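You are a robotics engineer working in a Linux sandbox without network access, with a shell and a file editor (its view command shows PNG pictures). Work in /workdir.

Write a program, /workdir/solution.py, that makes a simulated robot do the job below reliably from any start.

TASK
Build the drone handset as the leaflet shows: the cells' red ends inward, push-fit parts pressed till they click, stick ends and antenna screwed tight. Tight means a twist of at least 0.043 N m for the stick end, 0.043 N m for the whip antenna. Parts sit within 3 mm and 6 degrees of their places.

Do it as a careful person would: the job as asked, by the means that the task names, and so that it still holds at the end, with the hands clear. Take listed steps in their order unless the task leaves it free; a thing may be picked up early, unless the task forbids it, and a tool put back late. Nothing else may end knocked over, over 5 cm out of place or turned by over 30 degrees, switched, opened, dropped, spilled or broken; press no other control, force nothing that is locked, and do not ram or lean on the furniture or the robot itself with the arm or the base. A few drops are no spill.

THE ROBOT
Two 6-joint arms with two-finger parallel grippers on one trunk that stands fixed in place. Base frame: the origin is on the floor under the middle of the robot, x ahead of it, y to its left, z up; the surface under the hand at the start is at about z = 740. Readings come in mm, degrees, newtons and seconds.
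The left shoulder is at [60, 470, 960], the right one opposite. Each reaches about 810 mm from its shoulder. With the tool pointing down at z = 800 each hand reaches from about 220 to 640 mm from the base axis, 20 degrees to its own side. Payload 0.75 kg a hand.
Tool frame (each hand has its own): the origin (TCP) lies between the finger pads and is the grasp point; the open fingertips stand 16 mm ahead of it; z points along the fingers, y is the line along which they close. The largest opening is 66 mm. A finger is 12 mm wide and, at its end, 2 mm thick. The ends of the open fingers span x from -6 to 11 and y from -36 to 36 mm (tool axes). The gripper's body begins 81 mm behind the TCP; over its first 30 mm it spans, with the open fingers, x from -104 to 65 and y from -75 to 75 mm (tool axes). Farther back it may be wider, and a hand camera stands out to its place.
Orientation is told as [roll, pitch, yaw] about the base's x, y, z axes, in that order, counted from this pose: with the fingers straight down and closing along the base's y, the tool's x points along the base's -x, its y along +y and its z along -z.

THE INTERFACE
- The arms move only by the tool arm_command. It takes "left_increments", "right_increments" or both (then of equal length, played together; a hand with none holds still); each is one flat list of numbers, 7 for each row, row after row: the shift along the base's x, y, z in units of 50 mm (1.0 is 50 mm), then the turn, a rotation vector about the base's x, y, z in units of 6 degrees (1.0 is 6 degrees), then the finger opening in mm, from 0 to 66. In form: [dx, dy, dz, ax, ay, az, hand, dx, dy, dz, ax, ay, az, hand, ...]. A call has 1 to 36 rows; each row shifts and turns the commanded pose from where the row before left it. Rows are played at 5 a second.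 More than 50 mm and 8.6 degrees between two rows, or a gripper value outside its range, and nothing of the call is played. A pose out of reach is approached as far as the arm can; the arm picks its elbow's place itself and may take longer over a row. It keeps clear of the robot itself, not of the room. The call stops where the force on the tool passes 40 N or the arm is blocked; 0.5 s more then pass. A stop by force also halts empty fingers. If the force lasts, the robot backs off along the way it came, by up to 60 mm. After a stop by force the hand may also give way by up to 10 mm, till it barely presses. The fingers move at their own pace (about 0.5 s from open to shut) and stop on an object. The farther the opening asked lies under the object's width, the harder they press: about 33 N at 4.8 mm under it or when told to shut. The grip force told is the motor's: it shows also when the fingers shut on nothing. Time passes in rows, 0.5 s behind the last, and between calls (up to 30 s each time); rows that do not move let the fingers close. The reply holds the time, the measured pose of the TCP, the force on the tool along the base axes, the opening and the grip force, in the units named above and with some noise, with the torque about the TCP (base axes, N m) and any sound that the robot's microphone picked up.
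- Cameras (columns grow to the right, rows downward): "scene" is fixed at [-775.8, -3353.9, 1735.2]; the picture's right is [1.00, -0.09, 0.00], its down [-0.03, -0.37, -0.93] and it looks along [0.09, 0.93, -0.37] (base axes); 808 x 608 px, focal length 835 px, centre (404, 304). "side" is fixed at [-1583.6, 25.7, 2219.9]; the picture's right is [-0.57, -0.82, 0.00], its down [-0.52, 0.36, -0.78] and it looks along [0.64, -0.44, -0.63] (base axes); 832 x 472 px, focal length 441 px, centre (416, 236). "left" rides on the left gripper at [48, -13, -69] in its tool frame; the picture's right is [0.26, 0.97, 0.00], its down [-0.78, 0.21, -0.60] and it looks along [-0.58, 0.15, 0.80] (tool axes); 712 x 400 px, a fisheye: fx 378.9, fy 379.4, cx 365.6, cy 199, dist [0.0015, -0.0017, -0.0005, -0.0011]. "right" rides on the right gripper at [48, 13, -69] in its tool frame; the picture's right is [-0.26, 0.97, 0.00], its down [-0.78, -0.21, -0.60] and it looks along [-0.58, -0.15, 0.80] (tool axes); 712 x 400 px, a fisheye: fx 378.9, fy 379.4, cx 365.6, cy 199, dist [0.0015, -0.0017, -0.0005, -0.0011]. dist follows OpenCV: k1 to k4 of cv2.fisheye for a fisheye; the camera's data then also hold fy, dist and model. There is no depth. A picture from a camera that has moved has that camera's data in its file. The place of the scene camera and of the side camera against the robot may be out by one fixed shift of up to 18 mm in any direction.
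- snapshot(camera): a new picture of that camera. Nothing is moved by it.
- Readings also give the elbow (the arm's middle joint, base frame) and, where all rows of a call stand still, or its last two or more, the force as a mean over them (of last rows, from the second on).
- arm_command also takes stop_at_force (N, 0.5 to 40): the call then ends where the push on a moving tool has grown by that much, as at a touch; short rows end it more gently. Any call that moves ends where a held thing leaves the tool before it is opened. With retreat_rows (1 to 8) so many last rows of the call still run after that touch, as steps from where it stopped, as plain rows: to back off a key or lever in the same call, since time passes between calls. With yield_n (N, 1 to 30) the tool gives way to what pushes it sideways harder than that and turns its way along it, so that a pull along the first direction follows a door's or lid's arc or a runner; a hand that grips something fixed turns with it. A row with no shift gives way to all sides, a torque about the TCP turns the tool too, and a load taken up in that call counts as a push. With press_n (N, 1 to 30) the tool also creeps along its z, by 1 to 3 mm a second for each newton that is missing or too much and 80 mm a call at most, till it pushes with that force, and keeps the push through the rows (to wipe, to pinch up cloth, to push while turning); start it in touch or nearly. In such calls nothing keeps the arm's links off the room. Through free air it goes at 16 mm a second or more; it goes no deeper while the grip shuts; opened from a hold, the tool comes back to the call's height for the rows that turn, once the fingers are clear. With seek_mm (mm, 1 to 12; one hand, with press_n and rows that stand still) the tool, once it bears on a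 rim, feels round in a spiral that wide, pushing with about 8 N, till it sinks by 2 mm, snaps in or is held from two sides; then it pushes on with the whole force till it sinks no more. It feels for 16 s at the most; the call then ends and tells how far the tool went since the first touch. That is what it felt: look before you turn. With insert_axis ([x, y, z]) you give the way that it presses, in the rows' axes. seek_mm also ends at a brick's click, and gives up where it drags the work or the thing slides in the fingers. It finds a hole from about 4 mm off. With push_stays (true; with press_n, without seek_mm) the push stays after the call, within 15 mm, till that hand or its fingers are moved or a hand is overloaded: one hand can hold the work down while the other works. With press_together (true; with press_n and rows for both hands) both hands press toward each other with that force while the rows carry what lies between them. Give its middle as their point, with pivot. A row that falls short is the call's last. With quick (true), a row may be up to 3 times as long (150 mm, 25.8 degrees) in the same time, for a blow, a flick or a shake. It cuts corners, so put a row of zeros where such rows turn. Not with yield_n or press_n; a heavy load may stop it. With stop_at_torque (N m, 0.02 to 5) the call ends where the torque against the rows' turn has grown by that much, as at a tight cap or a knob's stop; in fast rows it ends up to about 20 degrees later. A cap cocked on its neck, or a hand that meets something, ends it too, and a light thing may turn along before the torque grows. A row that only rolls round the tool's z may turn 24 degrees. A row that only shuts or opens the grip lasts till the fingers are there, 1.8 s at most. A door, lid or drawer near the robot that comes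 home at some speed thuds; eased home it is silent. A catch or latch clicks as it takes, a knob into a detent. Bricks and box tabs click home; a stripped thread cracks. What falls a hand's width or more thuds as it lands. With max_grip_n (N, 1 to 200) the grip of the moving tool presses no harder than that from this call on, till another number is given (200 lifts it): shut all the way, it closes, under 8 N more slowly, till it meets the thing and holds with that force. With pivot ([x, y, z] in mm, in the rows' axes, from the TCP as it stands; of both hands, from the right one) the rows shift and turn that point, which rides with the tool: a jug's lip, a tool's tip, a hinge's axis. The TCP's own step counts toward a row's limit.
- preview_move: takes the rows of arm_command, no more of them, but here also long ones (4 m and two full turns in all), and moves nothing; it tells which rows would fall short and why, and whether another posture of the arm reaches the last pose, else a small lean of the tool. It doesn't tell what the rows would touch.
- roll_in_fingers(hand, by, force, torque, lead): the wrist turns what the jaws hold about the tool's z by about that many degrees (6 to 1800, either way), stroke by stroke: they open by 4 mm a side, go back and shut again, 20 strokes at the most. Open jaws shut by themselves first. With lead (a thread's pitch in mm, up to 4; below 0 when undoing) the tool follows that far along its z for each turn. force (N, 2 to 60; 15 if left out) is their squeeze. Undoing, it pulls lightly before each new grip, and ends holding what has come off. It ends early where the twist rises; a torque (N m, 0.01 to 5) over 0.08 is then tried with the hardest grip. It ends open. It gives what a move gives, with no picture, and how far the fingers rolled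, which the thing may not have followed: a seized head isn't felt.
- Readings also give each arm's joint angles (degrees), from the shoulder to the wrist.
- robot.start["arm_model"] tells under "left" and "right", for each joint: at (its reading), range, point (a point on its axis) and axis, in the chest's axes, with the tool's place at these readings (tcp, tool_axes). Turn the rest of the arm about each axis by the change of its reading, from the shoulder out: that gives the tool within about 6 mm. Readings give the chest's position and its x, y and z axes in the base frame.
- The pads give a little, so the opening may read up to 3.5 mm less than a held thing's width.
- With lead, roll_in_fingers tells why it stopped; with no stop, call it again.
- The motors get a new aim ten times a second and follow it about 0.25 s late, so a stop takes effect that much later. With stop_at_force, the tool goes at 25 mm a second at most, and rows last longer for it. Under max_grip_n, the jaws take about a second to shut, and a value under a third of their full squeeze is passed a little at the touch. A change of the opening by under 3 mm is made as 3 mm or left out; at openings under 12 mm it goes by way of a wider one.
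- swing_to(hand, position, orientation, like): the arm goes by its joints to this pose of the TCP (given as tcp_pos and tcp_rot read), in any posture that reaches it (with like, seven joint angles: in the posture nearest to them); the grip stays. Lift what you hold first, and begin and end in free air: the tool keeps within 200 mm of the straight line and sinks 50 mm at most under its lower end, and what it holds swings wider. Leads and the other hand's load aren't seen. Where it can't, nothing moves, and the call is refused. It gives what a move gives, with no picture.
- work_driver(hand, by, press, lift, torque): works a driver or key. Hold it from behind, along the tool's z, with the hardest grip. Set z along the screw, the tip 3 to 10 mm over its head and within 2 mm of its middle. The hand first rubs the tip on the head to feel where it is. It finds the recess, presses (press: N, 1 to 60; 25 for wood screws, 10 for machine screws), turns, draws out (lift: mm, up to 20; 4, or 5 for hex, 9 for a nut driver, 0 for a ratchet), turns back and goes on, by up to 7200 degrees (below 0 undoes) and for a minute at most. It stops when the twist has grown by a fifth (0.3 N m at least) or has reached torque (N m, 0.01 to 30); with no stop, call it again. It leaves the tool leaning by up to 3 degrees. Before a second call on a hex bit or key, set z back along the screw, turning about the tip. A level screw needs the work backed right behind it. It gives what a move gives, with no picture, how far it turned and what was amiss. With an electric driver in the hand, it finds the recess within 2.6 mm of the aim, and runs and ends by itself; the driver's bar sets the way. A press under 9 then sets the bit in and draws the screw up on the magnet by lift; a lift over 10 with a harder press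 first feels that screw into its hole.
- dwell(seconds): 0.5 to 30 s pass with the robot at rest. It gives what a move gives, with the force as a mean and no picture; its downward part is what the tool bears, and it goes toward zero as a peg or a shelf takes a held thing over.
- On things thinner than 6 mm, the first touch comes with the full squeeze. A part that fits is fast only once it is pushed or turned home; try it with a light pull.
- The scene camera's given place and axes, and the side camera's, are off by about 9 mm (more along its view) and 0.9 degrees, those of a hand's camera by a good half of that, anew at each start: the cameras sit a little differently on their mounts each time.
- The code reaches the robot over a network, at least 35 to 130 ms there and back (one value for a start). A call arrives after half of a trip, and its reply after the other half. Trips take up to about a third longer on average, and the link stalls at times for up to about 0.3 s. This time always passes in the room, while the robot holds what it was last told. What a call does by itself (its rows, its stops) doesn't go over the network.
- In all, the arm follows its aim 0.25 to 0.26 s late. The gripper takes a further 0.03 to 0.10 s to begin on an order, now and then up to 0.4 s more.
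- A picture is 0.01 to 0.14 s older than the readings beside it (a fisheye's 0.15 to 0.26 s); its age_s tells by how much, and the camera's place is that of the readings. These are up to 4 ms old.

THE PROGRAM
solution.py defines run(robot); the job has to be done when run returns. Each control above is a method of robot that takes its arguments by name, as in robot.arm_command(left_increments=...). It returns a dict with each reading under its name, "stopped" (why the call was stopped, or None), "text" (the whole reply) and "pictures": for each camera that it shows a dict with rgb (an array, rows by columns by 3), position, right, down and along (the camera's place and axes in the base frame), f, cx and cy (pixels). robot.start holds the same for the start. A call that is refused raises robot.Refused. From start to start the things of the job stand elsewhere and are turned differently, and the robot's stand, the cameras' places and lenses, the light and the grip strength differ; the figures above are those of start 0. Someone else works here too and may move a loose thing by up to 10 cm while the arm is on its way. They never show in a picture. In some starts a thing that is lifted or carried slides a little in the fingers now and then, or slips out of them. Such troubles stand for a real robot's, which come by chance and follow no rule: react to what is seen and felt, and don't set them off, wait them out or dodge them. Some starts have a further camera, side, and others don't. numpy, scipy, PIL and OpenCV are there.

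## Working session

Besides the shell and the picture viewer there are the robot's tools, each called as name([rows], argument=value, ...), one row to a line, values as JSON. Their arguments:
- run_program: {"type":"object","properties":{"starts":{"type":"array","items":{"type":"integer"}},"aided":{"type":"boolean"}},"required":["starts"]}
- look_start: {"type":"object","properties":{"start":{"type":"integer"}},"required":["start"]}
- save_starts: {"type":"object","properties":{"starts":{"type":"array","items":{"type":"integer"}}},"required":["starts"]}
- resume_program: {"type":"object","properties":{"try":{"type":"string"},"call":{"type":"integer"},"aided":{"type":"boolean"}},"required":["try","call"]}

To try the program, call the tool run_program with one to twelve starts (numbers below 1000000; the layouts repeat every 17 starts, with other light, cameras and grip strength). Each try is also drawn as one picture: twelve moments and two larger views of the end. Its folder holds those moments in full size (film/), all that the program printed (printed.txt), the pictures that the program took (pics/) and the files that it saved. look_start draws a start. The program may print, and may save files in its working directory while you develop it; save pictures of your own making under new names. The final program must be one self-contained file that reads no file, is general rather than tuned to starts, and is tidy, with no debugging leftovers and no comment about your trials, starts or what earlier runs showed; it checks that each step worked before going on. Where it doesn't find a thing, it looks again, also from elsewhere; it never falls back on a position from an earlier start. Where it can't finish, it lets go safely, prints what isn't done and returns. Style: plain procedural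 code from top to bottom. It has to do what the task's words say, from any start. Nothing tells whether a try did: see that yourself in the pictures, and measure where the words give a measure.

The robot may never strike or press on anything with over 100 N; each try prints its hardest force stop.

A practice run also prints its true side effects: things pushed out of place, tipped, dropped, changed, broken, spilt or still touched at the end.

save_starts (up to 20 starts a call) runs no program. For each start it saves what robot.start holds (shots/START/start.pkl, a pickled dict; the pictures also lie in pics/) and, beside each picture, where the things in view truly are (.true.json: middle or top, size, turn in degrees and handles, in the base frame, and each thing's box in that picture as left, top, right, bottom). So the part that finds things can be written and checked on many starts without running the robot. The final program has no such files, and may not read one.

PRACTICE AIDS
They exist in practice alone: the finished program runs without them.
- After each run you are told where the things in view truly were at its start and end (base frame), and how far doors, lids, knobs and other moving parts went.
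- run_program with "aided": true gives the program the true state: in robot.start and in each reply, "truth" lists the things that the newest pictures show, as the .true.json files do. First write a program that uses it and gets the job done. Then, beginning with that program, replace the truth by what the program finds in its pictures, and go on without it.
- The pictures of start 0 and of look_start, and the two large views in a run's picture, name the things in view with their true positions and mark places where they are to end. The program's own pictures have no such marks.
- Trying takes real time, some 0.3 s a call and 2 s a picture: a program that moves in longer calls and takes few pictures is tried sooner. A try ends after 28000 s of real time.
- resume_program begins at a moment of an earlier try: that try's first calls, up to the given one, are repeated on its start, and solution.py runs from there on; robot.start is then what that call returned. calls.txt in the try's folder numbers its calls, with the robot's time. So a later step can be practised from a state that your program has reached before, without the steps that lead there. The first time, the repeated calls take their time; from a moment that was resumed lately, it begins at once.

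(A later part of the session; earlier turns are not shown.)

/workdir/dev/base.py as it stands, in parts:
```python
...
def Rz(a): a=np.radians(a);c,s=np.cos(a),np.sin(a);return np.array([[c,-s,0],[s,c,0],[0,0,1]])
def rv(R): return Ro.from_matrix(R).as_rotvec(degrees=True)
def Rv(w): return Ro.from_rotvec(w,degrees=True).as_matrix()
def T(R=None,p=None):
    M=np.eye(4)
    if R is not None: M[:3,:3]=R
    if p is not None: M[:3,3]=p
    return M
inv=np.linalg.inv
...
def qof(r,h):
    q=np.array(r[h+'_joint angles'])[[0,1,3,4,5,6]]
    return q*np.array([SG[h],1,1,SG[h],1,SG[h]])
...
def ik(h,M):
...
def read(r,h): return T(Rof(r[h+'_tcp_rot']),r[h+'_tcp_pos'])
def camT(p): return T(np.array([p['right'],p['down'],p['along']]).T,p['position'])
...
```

```bash
cd /workdir; head -20 runs/004_start5/printed.txt; python3 - <<'EOF'
import sys;sys.path.insert(0,'/workdir/dev')
from base import *
L=pickle.load(open('runs/004_start5/log.pkl','rb'))
S=[l for l in L if l['kind']=='snap']
print(len(S))
for k,idx in enumerate([(0,1,2,3),(13,14,15,16),(19,20,21,22)]):
    ims=[S[i]['pic']['rgb'][::-1,::-1,::-1] for i in idx]
    cv2.imwrite(f'v/m{k}.png',np.vstack([np.hstack(ims[:2]),np.hstack(ims[2:])]))
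prev=None
for l in L:
    if l['kind']=='move' and l['h']=='left':
        P=read(l['r'],'left')
        if prev is not None and l['n']>36: print(l['n'],len(l['rows']),(l['rows'][:,:3].sum(0)*50),'->',P[:3,3]-prev[:3,3],l['r']['left_ft_force'],round(l['r']['time']-t0,1))
        prev=P;t0=l['r']['time']
EOF
```

```text
0 85 260 (0, 0) [442.98 130.05 918.81] None False
0 60 240 (0, 0) [381.12 130.05 878.02] [-44.65  30.74  80.92  -4.85  73.12 -28.22] True
  err [-2.32  2.75 -3.42] [ 0.44  0.51 -0.01] None [0.96, 0.68, 1.92]
-45 55 240 (0, 0) [396.27 193.8  870.63] [-39.47  23.7   94.16   0.18  63.74  20.28] True
  err [1.63 1.4  0.17] [-0.08 -0.17 -0.47] None [1.32, 0.77, 1.51]
-90 55 240 (0, 0) [460.05 220.17 870.63] [-32.56  29.55  84.25   1.48  67.08  71.69] True
  err [-0.55  0.43 -0.33] [-0.02  0.51 -0.35] None [1.19, 1.15, 1.3]
-135 65 240 (0, 0) [507.4  177.34 884.38] [-37.47  39.46  64.71  11.94  74.61 109.31] True
  err [ 0.7  -1.04 -0.68] [-0.08  0.32 -0.46] None [1.13, 0.67, 1.51]
45 65 240 (0, 0) [412.6   82.66 884.38] [-43.29  38.47  66.48 -11.98  75.7  -70.42] True
  err [58.   56.54 -9.28] [  1.96   0.71 113.49] None [1.4, 1.03, 1.24]
-180 80 260 (0, 0) [492.1  129.95 916.67] [-44.78  29.24  79.66  23.01  53.81 139.17] True
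  err [-0.9  -0.65 -1.87] [ 0.56 -0.   -0.15] None [0.95, 0.65, 1.35]
0 55 170 (40, 50) [449.98 180.05 813.29] [-36.24  37.42  82.3   -1.08  61.58 -20.89] True
  err [ 31.62 -45.95  87.31] [-32.06   0.65 145.85] None [1.11, 1.07, 1.17]
0 55 170 (40, 0) [449.98 130.05 813.29] [-40.68  43.12  71.49  -1.14  66.61 -25.38] True
  err [32.12  5.55 84.71] [-32.98   0.02 144.57] None [0.7, 0.65, 1.41]
-20 50 170 (40, -50) [447.59  99.12 808.67] [-44.26  44.37  70.13   1.57  62.42 -10.12] True
  err [32.11 35.68 87.63] [-42.31   8.85 160.71] None [0.82, 0.65, 1.38]
0 60 170 (-40, 50) [376.12 180.05 817.39] [-40.53  29.97  95.49  -4.97  59.67 -23.  ] True
24
38 20 [ 29.55  97.82 -78.31] -> [ 24.3  93.2 -68.3] [-9.2, 5.4, 2.1] 4.6
39 3 [  5.25   4.62 -10.01] -> [ 8.6  4.2 -6.9] [-0.7, -1.5, 2.7] 1.2
41 3 [ -3.35 -49.58  -3.11] -> [ -3.8 -46.   -7.1] [-10.4, 7.0, 1.3] 1.4
42 3 [ 0.45 -3.58  3.99] -> [ 0.7 -1.3  0.1] [-1.5, 2.3, 0.3] 1.2
44 4 [-19.34 -49.86  -0.73] -> [-19.9 -49.3   1.1] [-7.1, 6.3, 0.2] 1.4
45 3 [ 0.56 -0.56 -1.83] -> [ 2.9 -5.  -0.4] [2.5, -3.0, 1.4] 1.2
47 6 [-63.25 102.02   3.19] -> [-67.5 101.4  -0.2] [6.8, -5.7, -4.5] 1.8
48 3 [4.25 0.62 3.39] -> [1.8 1.7 1.6] [0.0, -1.3, -4.5] 1.2
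50 3 [  2.45 -51.08   1.79] -> [  7.3 -47.7   9.4] [-5.0, 4.1, 0.9] 1.3
51 3 [-4.85 -3.38 -7.61] -> [-4.4 -2.8 -6.3] [-6.5, 5.8, 1.3] 1.2
53 3 [ -0.45 -50.58  -1.31] -> [ -1.3 -51.3  -3.9] [-7.5, 8.6, 1.4] 1.2
54 3 [0.85 0.72 2.59] -> [ 0.5 -0.9  2. ] [-4.2, 5.0, 1.5] 1.2
56 10 [32.72 70.26  8.24] -> [30.4 66.4  1.7] [7.7, -7.0, -3.7] 2.8
57 3 [2.32 3.86 6.54] -> [2.1 3.8 7.2] [8.4, -7.8, -3.9] 1.1
59 3 [ -5.64 -53.32   2.31] -> [ -5.1 -49.4   9.3] [-7.9, 7.0, 1.0] 1.3
60 3 [-0.54 -3.92 -6.99] -> [ 2.2 -1.9 -7.6] [-4.4, 5.8, 1.3] 1.2
62 4 [37.26 47.98  0.61] -> [35.8 42.1 -2.4] [5.3, -4.6, -0.7] 1.4
63 3 [1.46 5.88 3.01] -> [-0.4  6.2 -3.4] [6.8, -6.8, -3.3] 1.2
65 17 [-36.32  -3.92  10.54] -> [-33.9  -3.7  21.1] [-13.4, 10.5, 1.2] 4.1
66 3 [ -2.42  -0.22 -10.56] -> [ -4.2   1.2 -21.2] [14.1, -11.3, -3.5] 1.1
68 3 [  1.78 -51.42  10.64] -> [  9.  -52.6  24.7] [-1.2, 2.8, 1.5] 1.3
69 3 [ -7.22   1.18 -14.06] -> [ -7.    4.6 -14.3] [1.6, -1.7, 3.4] 1.2
71 3 [-40.22  -3.42   0.24] -> [-44.8  -1.9 -13.5] [12.8, -12.6, -4.5] 1.2
72 3 [ 4.58 -1.52 13.74] -> [ 1.6 -1.9 12.4] [4.1, -3.8, -4.4] 1.2
```

View /workdir/v/m0.png

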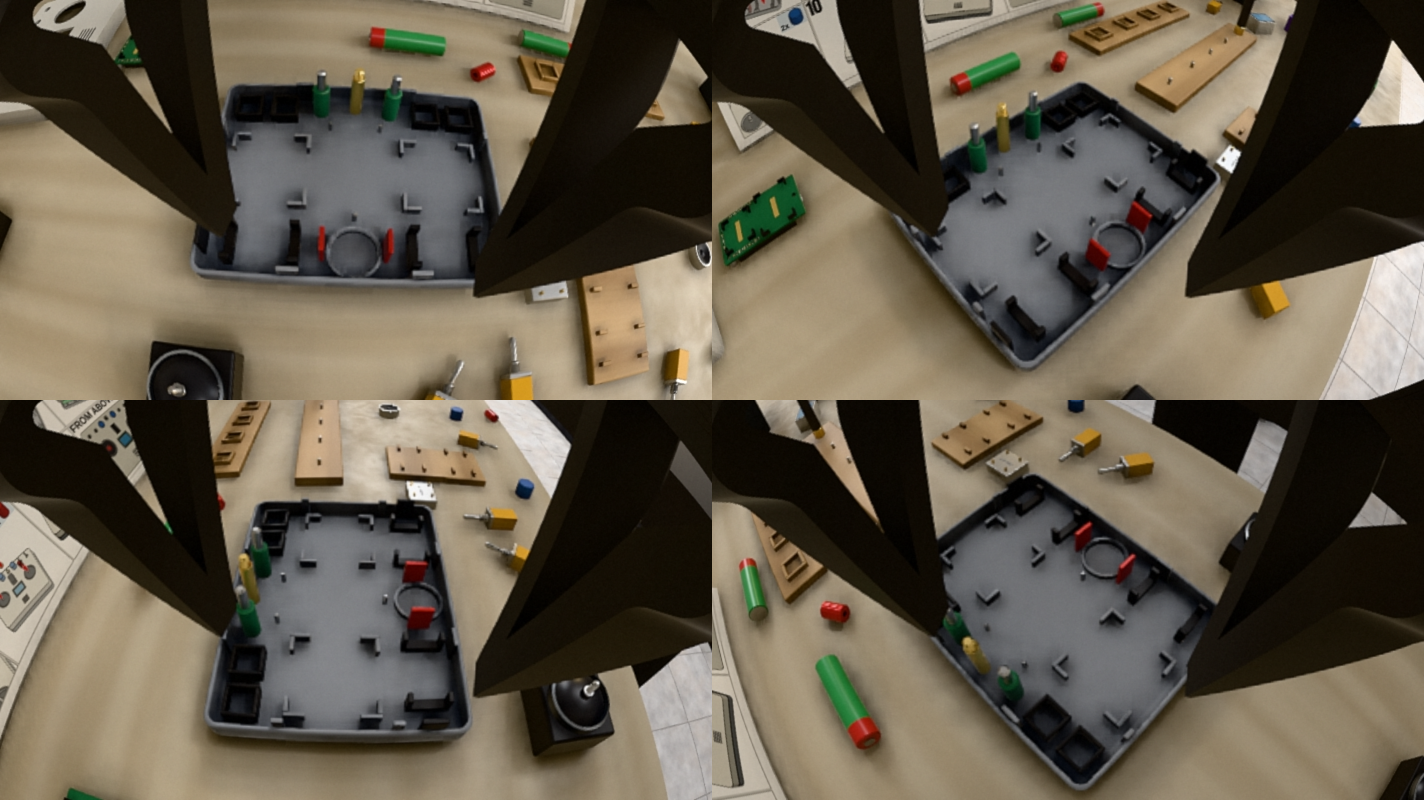

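View /workdir/v/m1.png

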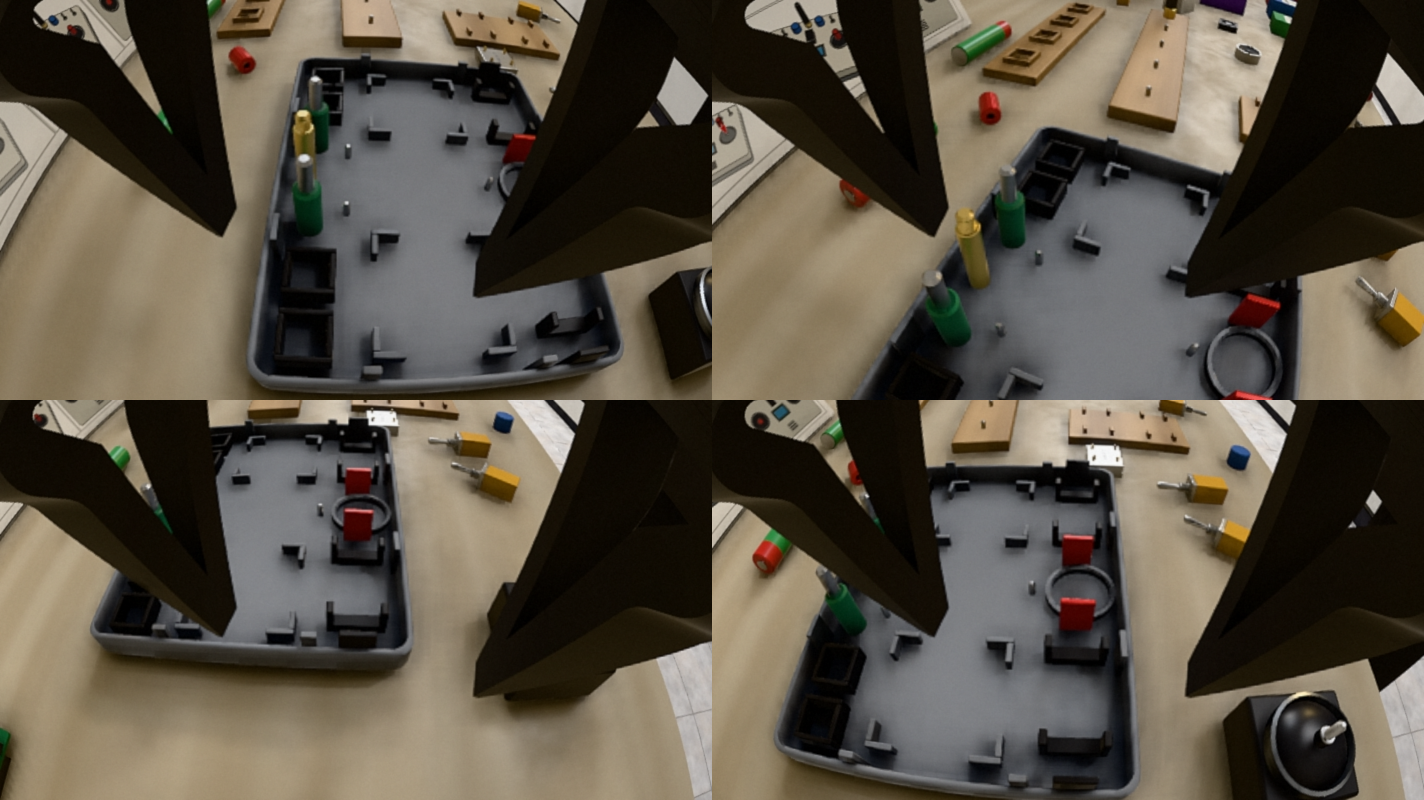

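```bash
cd /workdir; python3 - <<'EOF'
import sys;sys.path.insert(0,'/workdir/dev')
from base import *
L=pickle.load(open('runs/004_start5/log.pkl','rb'))
S=pickle.load(open('shots/5/start.pkl','rb'))
C=read(S,'left');qp=qof(S,'left')
for l in L:
    if l['kind']=='move' and l['h']=='left':
        P=read(l['r'],'left')
        for r in l['rows']:
            C=T(Rv(r[3:6]*6)@C[:3,:3],C[:3,3]+r[:3]*50)
        short='short' in l['r']['text']
        if short or l['n']==38: C=P.copy()
        q=ik('left',P);qc=ik('left',C)
        if l['n']<14 or l['n']>=38: print(l['n'],'S' if short else '',P[:3,3]-C[:3,3],'dq',q-qc if qc is not None else None,'mv',(q-qp).round(1),l['r']['left_ft_force'])
        qp=q
print([l for l in L if l['n']==38][0]['r']['text'])
EOF
```

```text
2  [-2.42  0.45  5.78] dq [ 0.05 -1.12  0.75 -0.53 -0.11  0.35] mv [  8.3   7.3   8.7  -5.3 -12.9  24.9] [-0.1, -0.5, 2.7]
3  [-4.74  3.21  2.37] dq [ 0.1  -1.09  1.46 -0.57 -0.17  0.44] mv [ 0.   1.2 -0.1  0.4  0.  -0.2] [-6.6, 7.0, 1.0]
5  [-3.7  -0.99 -4.37] dq [ 0.25  1.07 -0.81 -1.61  1.53  0.85] mv [ 5.3 -5.2 10.8  3.7 -8.3 49. ] [8.0, -6.4, -2.0]
6  [-2.07  0.42 -4.2 ] dq [ 0.51  0.99 -0.73 -1.58  1.32  1.57] mv [ 0.  -2.   1.8  1.4 -1.2  0.1] [6.8, -5.9, -3.3]
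8  [-6.02 -1.26  1.27] dq [-0.12  0.41 -0.97 -1.03  2.64  0.2 ] mv [ 6.8  5.  -9.6 -0.2  4.  51. ] [-9.7, 4.3, 0.3]
9  [-6.57 -0.83  0.93] dq [-0.    0.56 -1.19 -1.37  3.12  0.84] mv [-0.   1.  -0.6  1.1 -0.   0.4] [-7.4, 4.2, 0.4]
11  [-2.07  3.93 -0.15] dq [ 0.31  1.26 -2.39 -0.52  3.84  0.24] mv [ -4.   10.  -19.8   9.7   7.1  37.7] [-10.8, 7.6, -0.4]
12  [-1.37  2.89 -0.84] dq [ 0.36  1.63 -2.97 -0.86  4.12  0.93] mv [-1.   0.1 -0.2  0.8  0.3 -0. ] [-5.4, 4.6, 0.3]
38  [0. 0. 0.] dq [0. 0. 0. 0. 0. 0.] mv [  13.2   14.9  -16.7  -15.8   28.1 -101.9] [-9.2, 5.4, 2.1]
39  [ 3.35 -0.42  3.11] dq [ 0.19 -0.07 -0.55 -0.14  0.07 -0.46] mv [ 1.9 -0.1  1.6 -2.6 -4.2  1.2] [-0.7, -1.5, 2.7]
41  [ 2.91  3.15 -0.89] dq [ 0.51  0.25 -0.3  -0.14  0.09 -0.1 ] mv [-4.6  5.4 -8.8 -0.   4.7 -3.7] [-10.4, 7.0, 1.3]
42  [ 3.16  5.43 -4.78] dq [ 0.72  0.61 -0.17 -0.1  -0.07 -0.06] mv [-0.1  0.1 -0.1  0.1 -0.2 -0.3] [-1.5, 2.3, 0.3]
44  [ 2.6   5.99 -2.96] dq [ 0.53  0.53 -0.44  0.42  0.81 -0.4 ] mv [ -4.6   0.   -0.3  -2.7  -3.3 -23.3] [-7.1, 6.3, 0.2]
45  [ 4.94  1.55 -1.53] dq [ 0.31  0.62 -0.88  0.43  0.11 -1.01] mv [ 0.   0.   0.1 -0.8 -1.8 -0.1] [2.5, -3.0, 1.4]
47  [ 0.69  0.93 -4.92] dq [ 0.24  0.75 -0.18 -0.24 -0.22 -0.47] mv [  3.8 -16.3  30.6   3.   -8.9  23. ] [6.8, -5.7, -4.5]
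48  [-1.76  2.   -6.72] dq [ 0.16  0.89  0.   -0.19  0.08 -0.13] mv [ 0.1 -0.1 -0.2  0.7  0.3 -0.1] [0.0, -1.3, -4.5]
50  [3.1  5.38 0.89] dq [ 0.8  -0.23  0.22 -0.12  0.02  0.05] mv [-4.4  3.4 -8.5 -0.1  3.6 -5.1] [-5.0, 4.1, 0.9]
51  [3.55 5.95 2.2 ] dq [ 0.91 -0.4   0.23 -0.17  0.15 -0.15] mv [-0.5  0.9 -0.2 -0.2  0.2 -0.3] [-6.5, 5.8, 1.3]
53  [ 2.71  5.23 -0.4 ] dq [ 0.65 -0.37  0.79  0.   -0.6  -0.25] mv [ -4.7   5.9 -10.1   0.1   4.2  -4.1] [-7.5, 8.6, 1.4]
54  [ 2.36  3.6  -0.99] dq [ 0.44 -0.12  0.45  0.15 -0.44 -0.27] mv [-0.   0.1 -0.7 -0.   0.8 -0. ] [-4.2, 5.0, 1.5]
56  [ 0.04 -0.26 -7.53] dq [ 0.51  1.52 -1.35 -1.76  1.04  0.76] mv [ 4.8 -5.3 10.3 10.4 -8.1 58.3] [7.7, -7.0, -3.7]
57  [-0.17 -0.32 -6.88] dq [ 0.62  1.41 -1.35 -2.25  1.11  1.89] mv [ 0.2 -1.7  1.6  1.3 -1.5  0.2] [8.4, -7.8, -3.9]
59  [0.36 3.59 0.11] dq [ 0.9  -0.26  0.1  -1.89  0.14  1.39] mv [ -7.    3.1  -6.8   6.5   3.7 -10.8] [-7.9, 7.0, 1.0]
60  [ 3.1   5.61 -0.51] dq [ 1.14 -0.11  0.04 -1.43  0.02  0.97] mv [ 0.   1.7 -1.4 -0.   0.5  0.1] [-4.4, 5.8, 1.3]
62  [ 1.64 -0.27 -3.52] dq [ 0.47  0.95 -1.26 -1.42  0.79  0.59] mv [ 6.6 -0.1  0.6 -0.5 -2.2  7. ] [5.3, -4.6, -0.7]
63  [-0.22  0.05 -9.93] dq [ 0.42  1.63 -1.19 -1.59  0.66  1.03] mv [ 0.6 -0.2  1.  -0.3 -0.6  1. ] [6.8, -6.8, -3.3]
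65  [2.2  0.26 0.63] dq [-0.32  0.76 -1.43  1.28  1.01 -0.1 ] mv [  1.1  18.6 -36.8 -12.9  50.3 -93.5] [-13.4, 10.5, 1.2]
66  [  0.41   1.68 -10.01] dq [-0.33  2.02 -1.49  1.27  0.91 -0.45] mv [ 0.7 -0.2  4.2 -2.3 -4.7 -0.3] [14.1, -11.3, -3.5]
68  [7.63 0.5  4.06] dq [ 0.14  2.12 -5.15  1.28  2.44 -0.14] mv [ -3.4  10.1 -25.7  -1.6  12.6  -3.1] [-1.2, 2.8, 1.5]
69  [7.85 3.92 3.82] dq [ 0.5   1.34 -3.45  1.17  1.91 -0.3 ] mv [-0.1  0.3  2.9 -0.1 -0.7 -0.1] [1.6, -1.7, 3.4]
71  [ 3.27  5.43 -9.92] dq [ 0.28  1.68 -0.93  1.12  0.52 -0.5 ] mv [ -3.2  -9.8  22.5  -1.2 -11.6  -2.8] [12.8, -12.6, -4.5]
72  [  0.28   5.05 -11.25] dq [ 0.01  1.97 -1.    1.1   1.08 -0.47] mv [-0.  -1.  -0.8 -0.   1.1 -0. ] [4.1, -3.8, -4.4]
time: 36.9
left_tcp_pos: [494.8, 225.4, 823.3]
left_tcp_rot: [-1.9, 4.4, -105.9]
left_ft_force: [-9.2, 5.4, 2.1]
left_moment: [0.02, -0.13, -0.11]
left_finger_gap: 66.0
left_grip_force: 0.0
left_joint angles: [30.9, 39.9, 0.0, 75.6, -4.1, 67.4, -73.3]
left_elbow: [265.1, 348.0, 1152.1]
right_tcp_pos: [298.7, -348.4, 1023.5]
right_tcp_rot: [0.2, -0.2, -0.2]
right_ft_force: [1.8, 1.5, 0.7]
right_moment: [-0.01, -0.04, -0.03]
right_finger_gap: 66.0
right_grip_force: 0.0
right_joint angles: [26.9, -16.9, 0.0, 114.8, 0.1, 81.9, 27.1]
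right_elbow: [33.0, -484.1, 1263.9]
left joints allow a turn about the tool's z of: [100.0, -240.0]
chest position: [0.1, -0.1, 959.9]
chest axes: [[1.0, 0.0, 0.0], [0.0, 1.0, 0.0], [0.0, 0.0, 1.0]]
```

```bash
cd /workdir; cat >> dev/base.py <<'EOF'
FX,FY,CX,CY=378.9,379.4,365.6,199.0
KD=np.array([0.0015,-0.0017,-0.0005,-0.0011])
def proj(X):
    r=np.hypot(X[...,0],X[...,1])+1e-9; t=np.arctan2(r,X[...,2]); t2=t*t
    d=t*(1+t2*(KD[0]+t2*(KD[1]+t2*(KD[2]+t2*KD[3]))))/r
    return np.stack([FX*d*X[...,0]+CX,FY*d*X[...,1]+CY],-1)
def rays(u):
    x=(u[...,0]-CX)/FX;y=(u[...,1]-CY)/FY;d=np.hypot(x,y)+1e-9;t=d.copy()
    for i in range(4):
        t2=t*t;t=d/(1+t2*(KD[0]+t2*(KD[1]+t2*(KD[2]+t2*KD[3]))))
    s=np.sin(t)/d
    return np.stack([x*s,y*s,np.cos(t)],-1)
def app(M,X): return X@M[:3,:3].T+M[:3,3]
def ortho(rgb,C,z,x0,x1,y0,y1,s):
    # C: camera pose in the frame; picture with +X right, +Y up
    xs=np.arange(x0,x1,1/s);ys=np.arange(y1,y0,-1/s)
    P=np.stack(np.broadcast_arrays(xs[None],ys[:,None],z),-1).astype(float)
    u=proj(app(inv(C),P)).astype(np.float32)
    return cv2.remap(rgb,u[...,0],u[...,1],cv2.INTER_CUBIC)
EOF
cat > dev/sfm.py <<'EOF'
import sys;sys.path.insert(0,'/workdir/dev')
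from base import *
from scipy.optimize import least_squares
from scipy.sparse import lil_matrix
L=pickle.load(open('runs/004_start5/log.pkl','rb'))
S=[l for l in L if l['kind']=='snap']
S=[S[i] for i in [0,1,2,3,4,5,12,13,14,15,16,17,18,19,20,21,22,23]]
st=np.array([cv2.cvtColor(s['pic']['rgb'],cv2.COLOR_RGB2GRAY) for s in S])
mask=cv2.erode((np.percentile(st,80,axis=0)>50).astype(np.uint8),np.ones((9,9)))
sift=cv2.SIFT_create(contrastThreshold=0.01)
F=[]
for s in S:
    C=camT(s['pic']);
    # rectified to the table
    sc=3.0;x0,x1,y0,y1=250,720,-200,420
    o=ortho(s['pic']['rgb'],C,748,x0,x1,y0,y1,sc);m=ortho(mask,C,748,x0,x1,y0,y1,sc)
    k,d=sift.detectAndCompute(cv2.cvtColor(o,cv2.COLOR_RGB2GRAY),cv2.erode(m,np.ones((9,9))))
    p=np.array([q.pt for q in k]);W=np.c_[x0+p[:,0]/sc,y1-p[:,1]/sc,np.full(len(p),748.)]
    F.append((proj(app(inv(C),W)),d,W))
bf=cv2.BFMatcher();par={}
def find(a):
    while par.setdefault(a,a)!=a:a=par[a]
    return a
for i in range(len(S)):
    for j in range(i):
        ms=[m[0] for m in bf.knnMatch(F[i][1],F[j][1],k=2) if m[0].distance<0.75*m[1].distance]
        ms=[m for m in ms if np.linalg.norm(F[i][2][m.queryIdx]-F[j][2][m.trainIdx])<40]
        if len(ms)<15: continue
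        a=rays(F[i][0][[m.queryIdx for m in ms]]);b=rays(F[j][0][[m.trainIdx for m in ms]])
        E,inl=cv2.findEssentialMat(a[:,:2]/a[:,2:],b[:,:2]/b[:,2:],np.eye(3),cv2.RANSAC,0.999,0.8/379)
        if inl is None or inl.sum()<15: continue
        for m,o in zip(ms,inl[:,0]):
            if o: par[find((i,m.queryIdx))]=find((j,m.trainIdx))
tr={}
for a in list(par): tr.setdefault(find(a),[]).append(a)
tr=[t for t in tr.values() if len(t)>=3 and len({a[0] for a in t})==len(t)]
print(len(tr),'tracks')
ci=np.array([a[0] for t in tr for a in t]);pi=np.array([k for k,t in enumerate(tr) for a in t]);uv=np.array([F[a[0]][0][a[1]] for t in tr for a in t])
X0=np.array([np.mean([F[a[0]][2][a[1]] for a in t],0) for t in tr])
C0=np.array([camT(s['pic']) for s in S]);n=len(S)
def cams(x):
    d=x[:6*n].reshape(n,6);return Rv(d[:,:3])@C0[:,:3,:3],C0[:,:3,3]+d[:,3:]
def res(x):
    R,p=cams(x);X=x[6*n:].reshape(-1,3)
    Y=np.einsum('nji,nj->ni',R[ci],X[pi]-p[ci])
    return np.r_[(proj(Y)-uv).ravel(),(x[:6*n].reshape(n,6)/[30,30,30,20,20,20]).ravel()]
A=lil_matrix((2*len(ci)+6*n,6*n+3*len(tr)),dtype=int)
for k in range(len(ci)):
    A[2*k:2*k+2,6*ci[k]:6*ci[k]+6]=1;A[2*k:2*k+2,6*n+3*pi[k]:6*n+3*pi[k]+3]=1
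for k in range(6*n):A[2*len(ci)+k,k]=1
x=np.r_[np.zeros(6*n),X0.ravel()]
for fs in (5,1,0.4):
    x=least_squares(res,x,jac_sparsity=A,loss='soft_l1' if fs>2 else 'cauchy',f_scale=fs,x_scale='jac',max_nfev=80).x
    e=np.linalg.norm(res(x)[:2*len(ci)].reshape(-1,2),axis=1);print(np.median(e))
print(x[:6*n].reshape(n,6),np.bincount(ci))
R,p=cams(x);X=x[6*n:].reshape(-1,3)
pickle.dump((S,[T(a,b) for a,b in zip(R,p)],X,mask),open('dev/sfm.pkl','wb'))
EOF
time python3 dev/sfm.py
```

```text
155 tracks
0.5091274324331185
0.40943780086522225
0.4094378007975228
[[ 0.01  0.75 -0.55 -0.06 -0.06  0.03]
 [-0.36 -0.43  1.07 -3.4  -2.55 -2.03]
 [-0.34 -0.11  0.18  0.39 -3.26  1.79]
 [ 0.29  0.48 -1.1  -0.08 -6.1   0.74]
 [ 0.01  0.64 -0.44  0.48 -3.76 -0.63]
 [ 0.89  0.49 -0.68 -2.47 -5.56 -3.86]
 [-1.24 -0.35  0.05  2.57  1.84  0.91]
 [ 0.04  0.6  -0.24  3.54  0.58  4.  ]
 [ 0.01  0.31  0.07  1.41  1.58  1.4 ]
 [-0.63 -0.26  1.29  1.08  0.31  0.05]
 [-0.6  -0.03  1.07  0.22  0.9  -1.68]
 [-0.45 -0.06  0.79 -1.48  2.48 -3.26]
 [ 0.19  0.24  0.37  0.91  0.99  1.15]
 [ 0.59  0.58  0.12 -0.65  1.46 -2.29]
 [ 0.66 -0.07  0.22  0.17  0.83  3.07]
 [-1.14 -0.57  0.2  -4.86  2.2  -1.94]
 [-0.43  0.57 -0.71 -2.32  3.03 -1.24]
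 [-0.24  0.49  0.19 -2.73  1.98 -3.22]] [ 1 23 64 37 17 15 47 60 39 30 56 41 39 39 22 15 32 23]
real	1m0.065s
user	0m38.604s
sys	0m28.576s
```

```bash
cd /workdir; cat > /tmp/a.py <<'EOF'
import sys;sys.path.insert(0,'/workdir/dev')
from base import *
S,C,X,mask=pickle.load(open('dev/sfm.pkl','rb'))
print(np.percentile(X[:,2],[5,25,50,75,95]))
W=T(Rz(-90),[460,130,740])
ims=[]
for i in (0,2,5,3):
    o=ortho(S[i]['pic']['rgb'],inv(W)@C[i],3,-110,130,-90,110,3.3)
    o=(255*(o/255.)**0.6).astype(np.uint8)
    ims.append(o[...,::-1])
cv2.imwrite('v/a.png',np.vstack([np.hstack(ims[:2]),np.hstack(ims[2:])]))
EOF
python3 /tmp/a.py
```

```text
[741.34 746.32 749.42 752.33 757.58]
```

View /workdir/v/a.png

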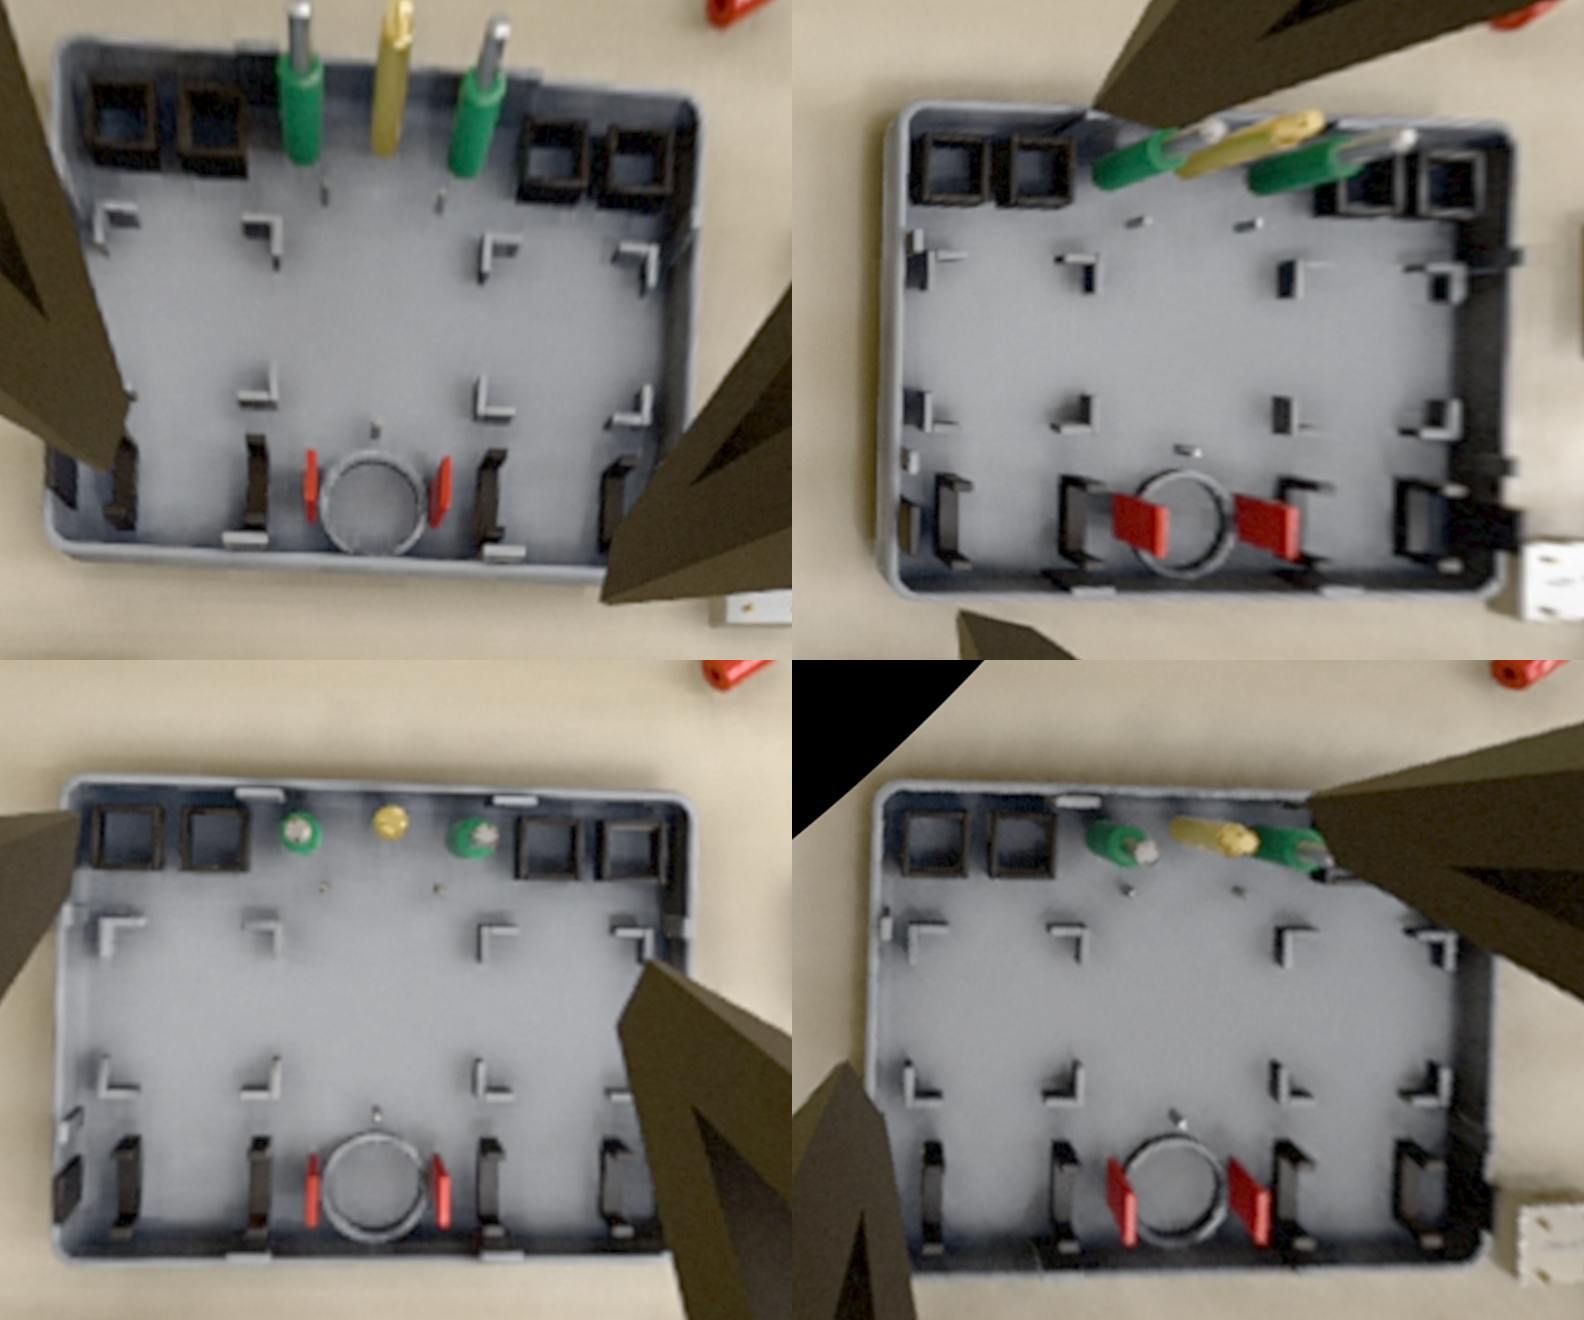

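```bash
cd /workdir; sed -i '1i import os;os.environ["OMP_NUM_THREADS"]="1";os.environ["OPENBLAS_NUM_THREADS"]="1"' dev/base.py; cat > dev/vis.py <<'EOF'
from base import *
cv2.setNumThreads(1)
COUNTS=None
def loft(low,top,colour,smooth=False,edges=True):
    low,top=np.array(low,float),np.array(top,float)
    n=len(low);mid=(low.mean(0)+top.mean(0))/2;nxt=np.roll(np.arange(n),-1)
    area=lambda p:np.cross(p,p[nxt]).sum(0)
    N=np.vstack([np.cross(low[nxt]-top,top[nxt]-low),area(low-mid),area(top-mid)])
    on=np.vstack([low,low[0],top[0]])
    N/=np.linalg.norm(N,axis=1)[:,None]
    N*=np.sign(((on-mid)*N).sum(1))[:,None]
    k=np.arange(n)
    v=np.vstack([low,top])
    return dict(N=N,d=(N*on).sum(1),mid=mid,rad=np.linalg.norm(v-mid,axis=1).max(),colour=np.array(colour,float),v=v,edges=edges,
        a=np.vstack([low,top,low]),b=np.vstack([low[nxt],top[nxt],top]),n1=np.vstack([N[k],N[k],N[k]]),n2=np.vstack([N[k*0+n],N[k*0+n+1],N[(k-1)%n]]),
        soft=np.r_[np.zeros(2*n,bool),np.full(n,smooth)])
def prism(poly,z0,z1,colour,smooth=False,edges=True):
    poly=np.array(poly,float)
    return loft(np.c_[poly,np.full(len(poly),z0)],np.c_[poly,np.full(len(poly),z1)],colour,smooth,edges)
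def box(x,y,w,d,z0,z1,colour,turn=0,edges=True):
    return prism(np.array([[-w,-d],[w,-d],[w,d],[-w,d]])/2@Rz(turn)[:2,:2].T+[x,y],z0,z1,colour,edges=edges)
def cyl(x,y,r,z0,z1,colour,r1=None,edges=True,n=24):
    a=np.arange(n)*2*np.pi/n;c=np.c_[np.cos(a),np.sin(a),0*a]*(1+(1-np.cos(np.pi/n))/2)
    return loft(c*r+[x,y,z0],c*(r if r1 is None else r1)+[x,y,z1],colour,True,edges)
def arc(x,y,r0,r1,z0,z1,colour,a0=0,a1=360,n=16):
    out=[]
    for i in range(n):
        u,v=(Rz(a0+(a1-a0)*k/n)[:2,0] for k in (i,i+1))
        out.append(prism(np.array([u*r0,u*r1,v*r1,v*r0])+[x,y],z0,z1,colour,True))
    return out
def moved(prims,M):
    R=M[:3,:3];out=[]
    for p in prims:
        q=dict(p)
        for k in ('a','b','mid','v'): q[k]=app(M,p[k])
        for k in ('N','n1','n2'): q[k]=p[k]@R.T
        q['d']=p['d']+q['N']@M[:3,3]
        out.append(q)
    return out
def model(prims,step=2.0,counts=None):
    use=[(k,p) for k,p in enumerate(prims) if p['edges']]
    a,b,n1,n2,soft=(np.concatenate([p[key] for _,p in use]) for key in ('a','b','n1','n2','soft'))
    owner=np.concatenate([np.full(len(p['a']),k) for k,p in use])
    L=np.linalg.norm(b-a,axis=1)+1e-9
    cnt=np.maximum(1,np.round(L/step)).astype(int) if counts is None else counts
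    e=np.repeat(np.arange(len(L)),cnt);f=(np.arange(len(e))-np.repeat(np.cumsum(cnt)-cnt,cnt)+.5)/cnt[e]
    return dict(prims=prims,P=a[e]+(b-a)[e]*f[:,None],t=((b-a)/L[:,None])[e],n1=n1[e],n2=n2[e],soft=soft[e],owner=owner[e],len=(L/cnt)[e],counts=cnt)
def cast(prims,o,dirs):
    best=np.full(len(dirs),np.inf);who=np.full(len(dirs),-1);nor=np.zeros((len(dirs),3))
    for k,p in enumerate(prims):
        c=p['mid']-o;gap=c@c-p['rad']**2
        idx=np.nonzero(dirs@c>np.sqrt(gap))[0] if gap>0 else np.arange(len(dirs))
        if not len(idx): continue
        den=dirs[idx]@p['N'].T
        t=(p['d']-p['N']@o)/np.where(np.abs(den)<1e-9,1e-9,den)
        tin=np.where(den<-1e-9,t,-np.inf);face=tin.argmax(1);tin=tin.max(1)
        hit=(tin<np.where(den<-1e-9,np.inf,t).min(1))&(tin>0)&(tin<best[idx]+1e-6)
        idx=idx[hit];best[idx]=tin[hit];who[idx]=k;nor[idx]=p['N'][face[hit]]
    return best,who,nor
TABLE=np.array([1.,1.,1.])
def shade(prims,who,nor,up,back=(.62,.57,.46)):
    col=np.array([p['colour'] for p in prims]+[back])[who]
    return col*np.where(who<0,1,0.55+0.45*np.clip(nor@up,-.3,1))[:,None]
def render(prims,M,up=(0,0,1),sub=1):
    u=np.stack(np.meshgrid(np.arange(0,712,sub),np.arange(0,400,sub)),-1).astype(float)
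    d,who,nor=cast(prims,inv(M)[:3,3],rays(u).reshape(-1,3)@M[:3,:3])
    return shade(prims,who,nor,np.array(up)).reshape(u.shape[:2]+(3,)),who.reshape(u.shape[:2])
def outline(m,M,up=(0,0,1),others=(),mask=None,back=(.62,.57,.46)):
    # M: model -> camera
    o=inv(M)[:3,3];view=o-m['P']
    f1,f2=(view*m['n1']).sum(1)>0,(view*m['n2']).sum(1)>0
    idx=np.nonzero(np.where(m['soft'],f1!=f2,f1|f2))[0]
    X=app(M,m['P'][idx]);u=proj(X)
    keep=(X[:,2]>5)&(u[:,0]>4)&(u[:,0]<707)&(u[:,1]>4)&(u[:,1]<395)
    if mask is not None: keep[keep]=mask[u[keep,1].round().astype(int),u[keep,0].round().astype(int)]>0
    idx,X,u=idx[keep],X[keep],u[keep]
    t=(proj(X+0.01*m['t'][idx]@M[:3,:3].T)-u)/0.01;L=np.linalg.norm(t,axis=1)+1e-9
    n=np.c_[-t[:,1],t[:,0]]/L[:,None]
    prims=list(m['prims'])+list(others);k=len(idx);dist=np.linalg.norm(X,axis=1)
    d,who,nor=cast(prims,o,rays(np.vstack([u-.05*n,u+.05*n,u-1.2*n,u+1.2*n]))@M[:3,:3])
    d,who=d.reshape(4,k),who.reshape(4,k)
    col=shade(prims,who.ravel(),nor,np.array(up),back).reshape(4,k,3)
    seen=(np.abs(d[:2]-dist)<1.0).any(0)&(d[:2].min(0)>dist-1.0)
    diff=col[3]-col[2];edge=np.abs(col[1]-col[0]).max(1)
    unknown=np.isnan(diff).any(1)
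    keep=seen&(unknown|((edge>0.04)&(np.abs(diff).max(1)>0.04)))
    return dict(idx=idx[keep],P=m['P'][idx[keep]],n=n[keep],diff=diff[keep],w=np.minimum(L*m['len'][idx],8)[keep]/4,lo=col[2][keep],hi=col[3][keep],who=who[2:,keep])
def candidates(img,o,M,reach):
    u=proj(app(M,o['P']));n=o['n'];t=np.c_[n[:,1],-n[:,0]]
    s=np.arange(-reach-1.5,reach+1.6,0.5)
    prof=0
    for k in (-1.3,0,1.3):
        g=(u[:,None]+s[None,:,None]*n[:,None]+k*t[:,None]).astype(np.float32)
        prof=prof+cv2.remap(img,g[...,0],g[...,1],cv2.INTER_CUBIC,borderMode=cv2.BORDER_REPLICATE)/3
    g=(prof[:,4:]-prof[:,:-4])/2;s=s[2:-2]
    e=np.nan_to_num(o['diff']);size=np.linalg.norm(e,axis=1);e=e/(size[:,None]+1e-9)
    mag=np.linalg.norm(g,axis=2);along=(g*e[:,None]).sum(2)
    r=np.where(size[:,None]>0,np.maximum(along,0)**2/(mag+1e-6),mag)
    a,b,c=r[:,:-2],r[:,1:-1],r[:,2:]
    peak=np.where((b>a)&(b>=c),b,0)
    top=np.argsort(-peak,axis=1)[:,:4];take=lambda z:np.take_along_axis(z,top,1)
    off=s[1:-1][top]+0.25*(take(a)-take(c))/np.minimum(take(a)-2*take(b)+take(c),-1e-9)
    st=take(peak);st=st**2/(st**2+(0.012+0.03*size[:,None])**2)
    return (u*n).sum(1)[:,None]+np.where(st>0,off,0),st
def twist(d): return T(Rv(d[:3]),d[3:])
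def untwist(M): return np.r_[rv(M[:3,:3]),M[:3,3]]
def slopes(o,M):
    X=app(M,o['P']);u=proj(X);n=o['n']
    G=np.stack([((proj(X+0.01*M[:3,k])-u)*n).sum(1)/0.01 for k in range(3)],1)
    return (u*n).sum(1),np.c_[np.cross(o['P'],G)*np.pi/180,G]
def settle(o,cand,M,M0,prior,sigmas):
    pos,st=cand
    for s in sigmas:
        now,J=slopes(o,M);r=pos-now[:,None]
        w=st*np.exp(-r*r/(2*s*s));tot=w.sum(1)
        e=(w*r).sum(1)/(tot+1e-9);W=o['w']*tot/(tot+0.25)
        H=(J.T*W)@J/(0.5+s)**2/2
        M=M@twist(np.linalg.solve(H+prior,J.T@(W*e)/(0.5+s)**2/2-prior@untwist(inv(M0)@M)))
    return M,H,e,W,(o['w']*w.max(1)).sum()/(o['w'].sum()+1e-9)
def fit(img,m,M,prior,reach=(10,4,2.5),M0=None,**kw):
    M0=M if M0 is None else M0
    for R in reach:
        o=outline(m,M,**kw)
        if len(o['P'])<8: return dict(M=M,score=0,n=0,H=np.zeros((6,6)))
        cand=candidates(img,o,M,R)
        M,H,e,W,score=settle(o,cand,M,M0,prior,np.geomspace(max(R/2,.9),.9,8 if R>5 else 4))
    return dict(M=M,score=score,n=o['w'].sum(),H=H,o=o,e=e,W=W)
def prep(rgb): return cv2.GaussianBlur(rgb.astype(np.float32)/255,(0,0),0.6)
def draw(rgb,o,M,s=2,W=None,im=None,gamma=0.7):
    if im is None: im=cv2.resize((255*(rgb[...,::-1]/255.)**gamma).astype(np.uint8),None,fx=s,fy=s,interpolation=cv2.INTER_CUBIC)
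    u=(proj(app(M,o['P']))+.5)*s-.5
    for k,p in enumerate(u):
        c=(0,255,255) if W is None or W[k]>0.4*o['w'][k] else (255,0,255)
        t=np.array([o['n'][k,1],-o['n'][k,0]])*1.2
        cv2.line(im,tuple(((p-t)*16).astype(int)),tuple(((p+t)*16).astype(int)),c,1,cv2.LINE_AA,4)
    return im
def info(rot,pos): return np.diag(1/np.r_[np.broadcast_to(rot,3),np.broadcast_to(pos,3)].astype(float)**2)
EOF
cat > /tmp/a.py <<'EOF'
import sys;sys.path.insert(0,'/workdir/dev')
from base import *
S,C,X,mask=pickle.load(open('dev/sfm.pkl','rb'))
def crop(i,x0,y0,w=178,h=133,s=4):
    im=S[i]['pic']['rgb'][::-1,::-1,::-1][y0:y0+h,x0:x0+w]
    return cv2.resize((255*(im/255.)**0.55).astype(np.uint8),None,fx=s,fy=s,interpolation=cv2.INTER_CUBIC)
cv2.imwrite('v/a.png',np.vstack([np.hstack([crop(7,240,60),crop(7,240,255)]),np.hstack([crop(9,255,140),crop(10,290,60)])]))
EOF
python3 /tmp/a.py
```

```text
(no output)
```

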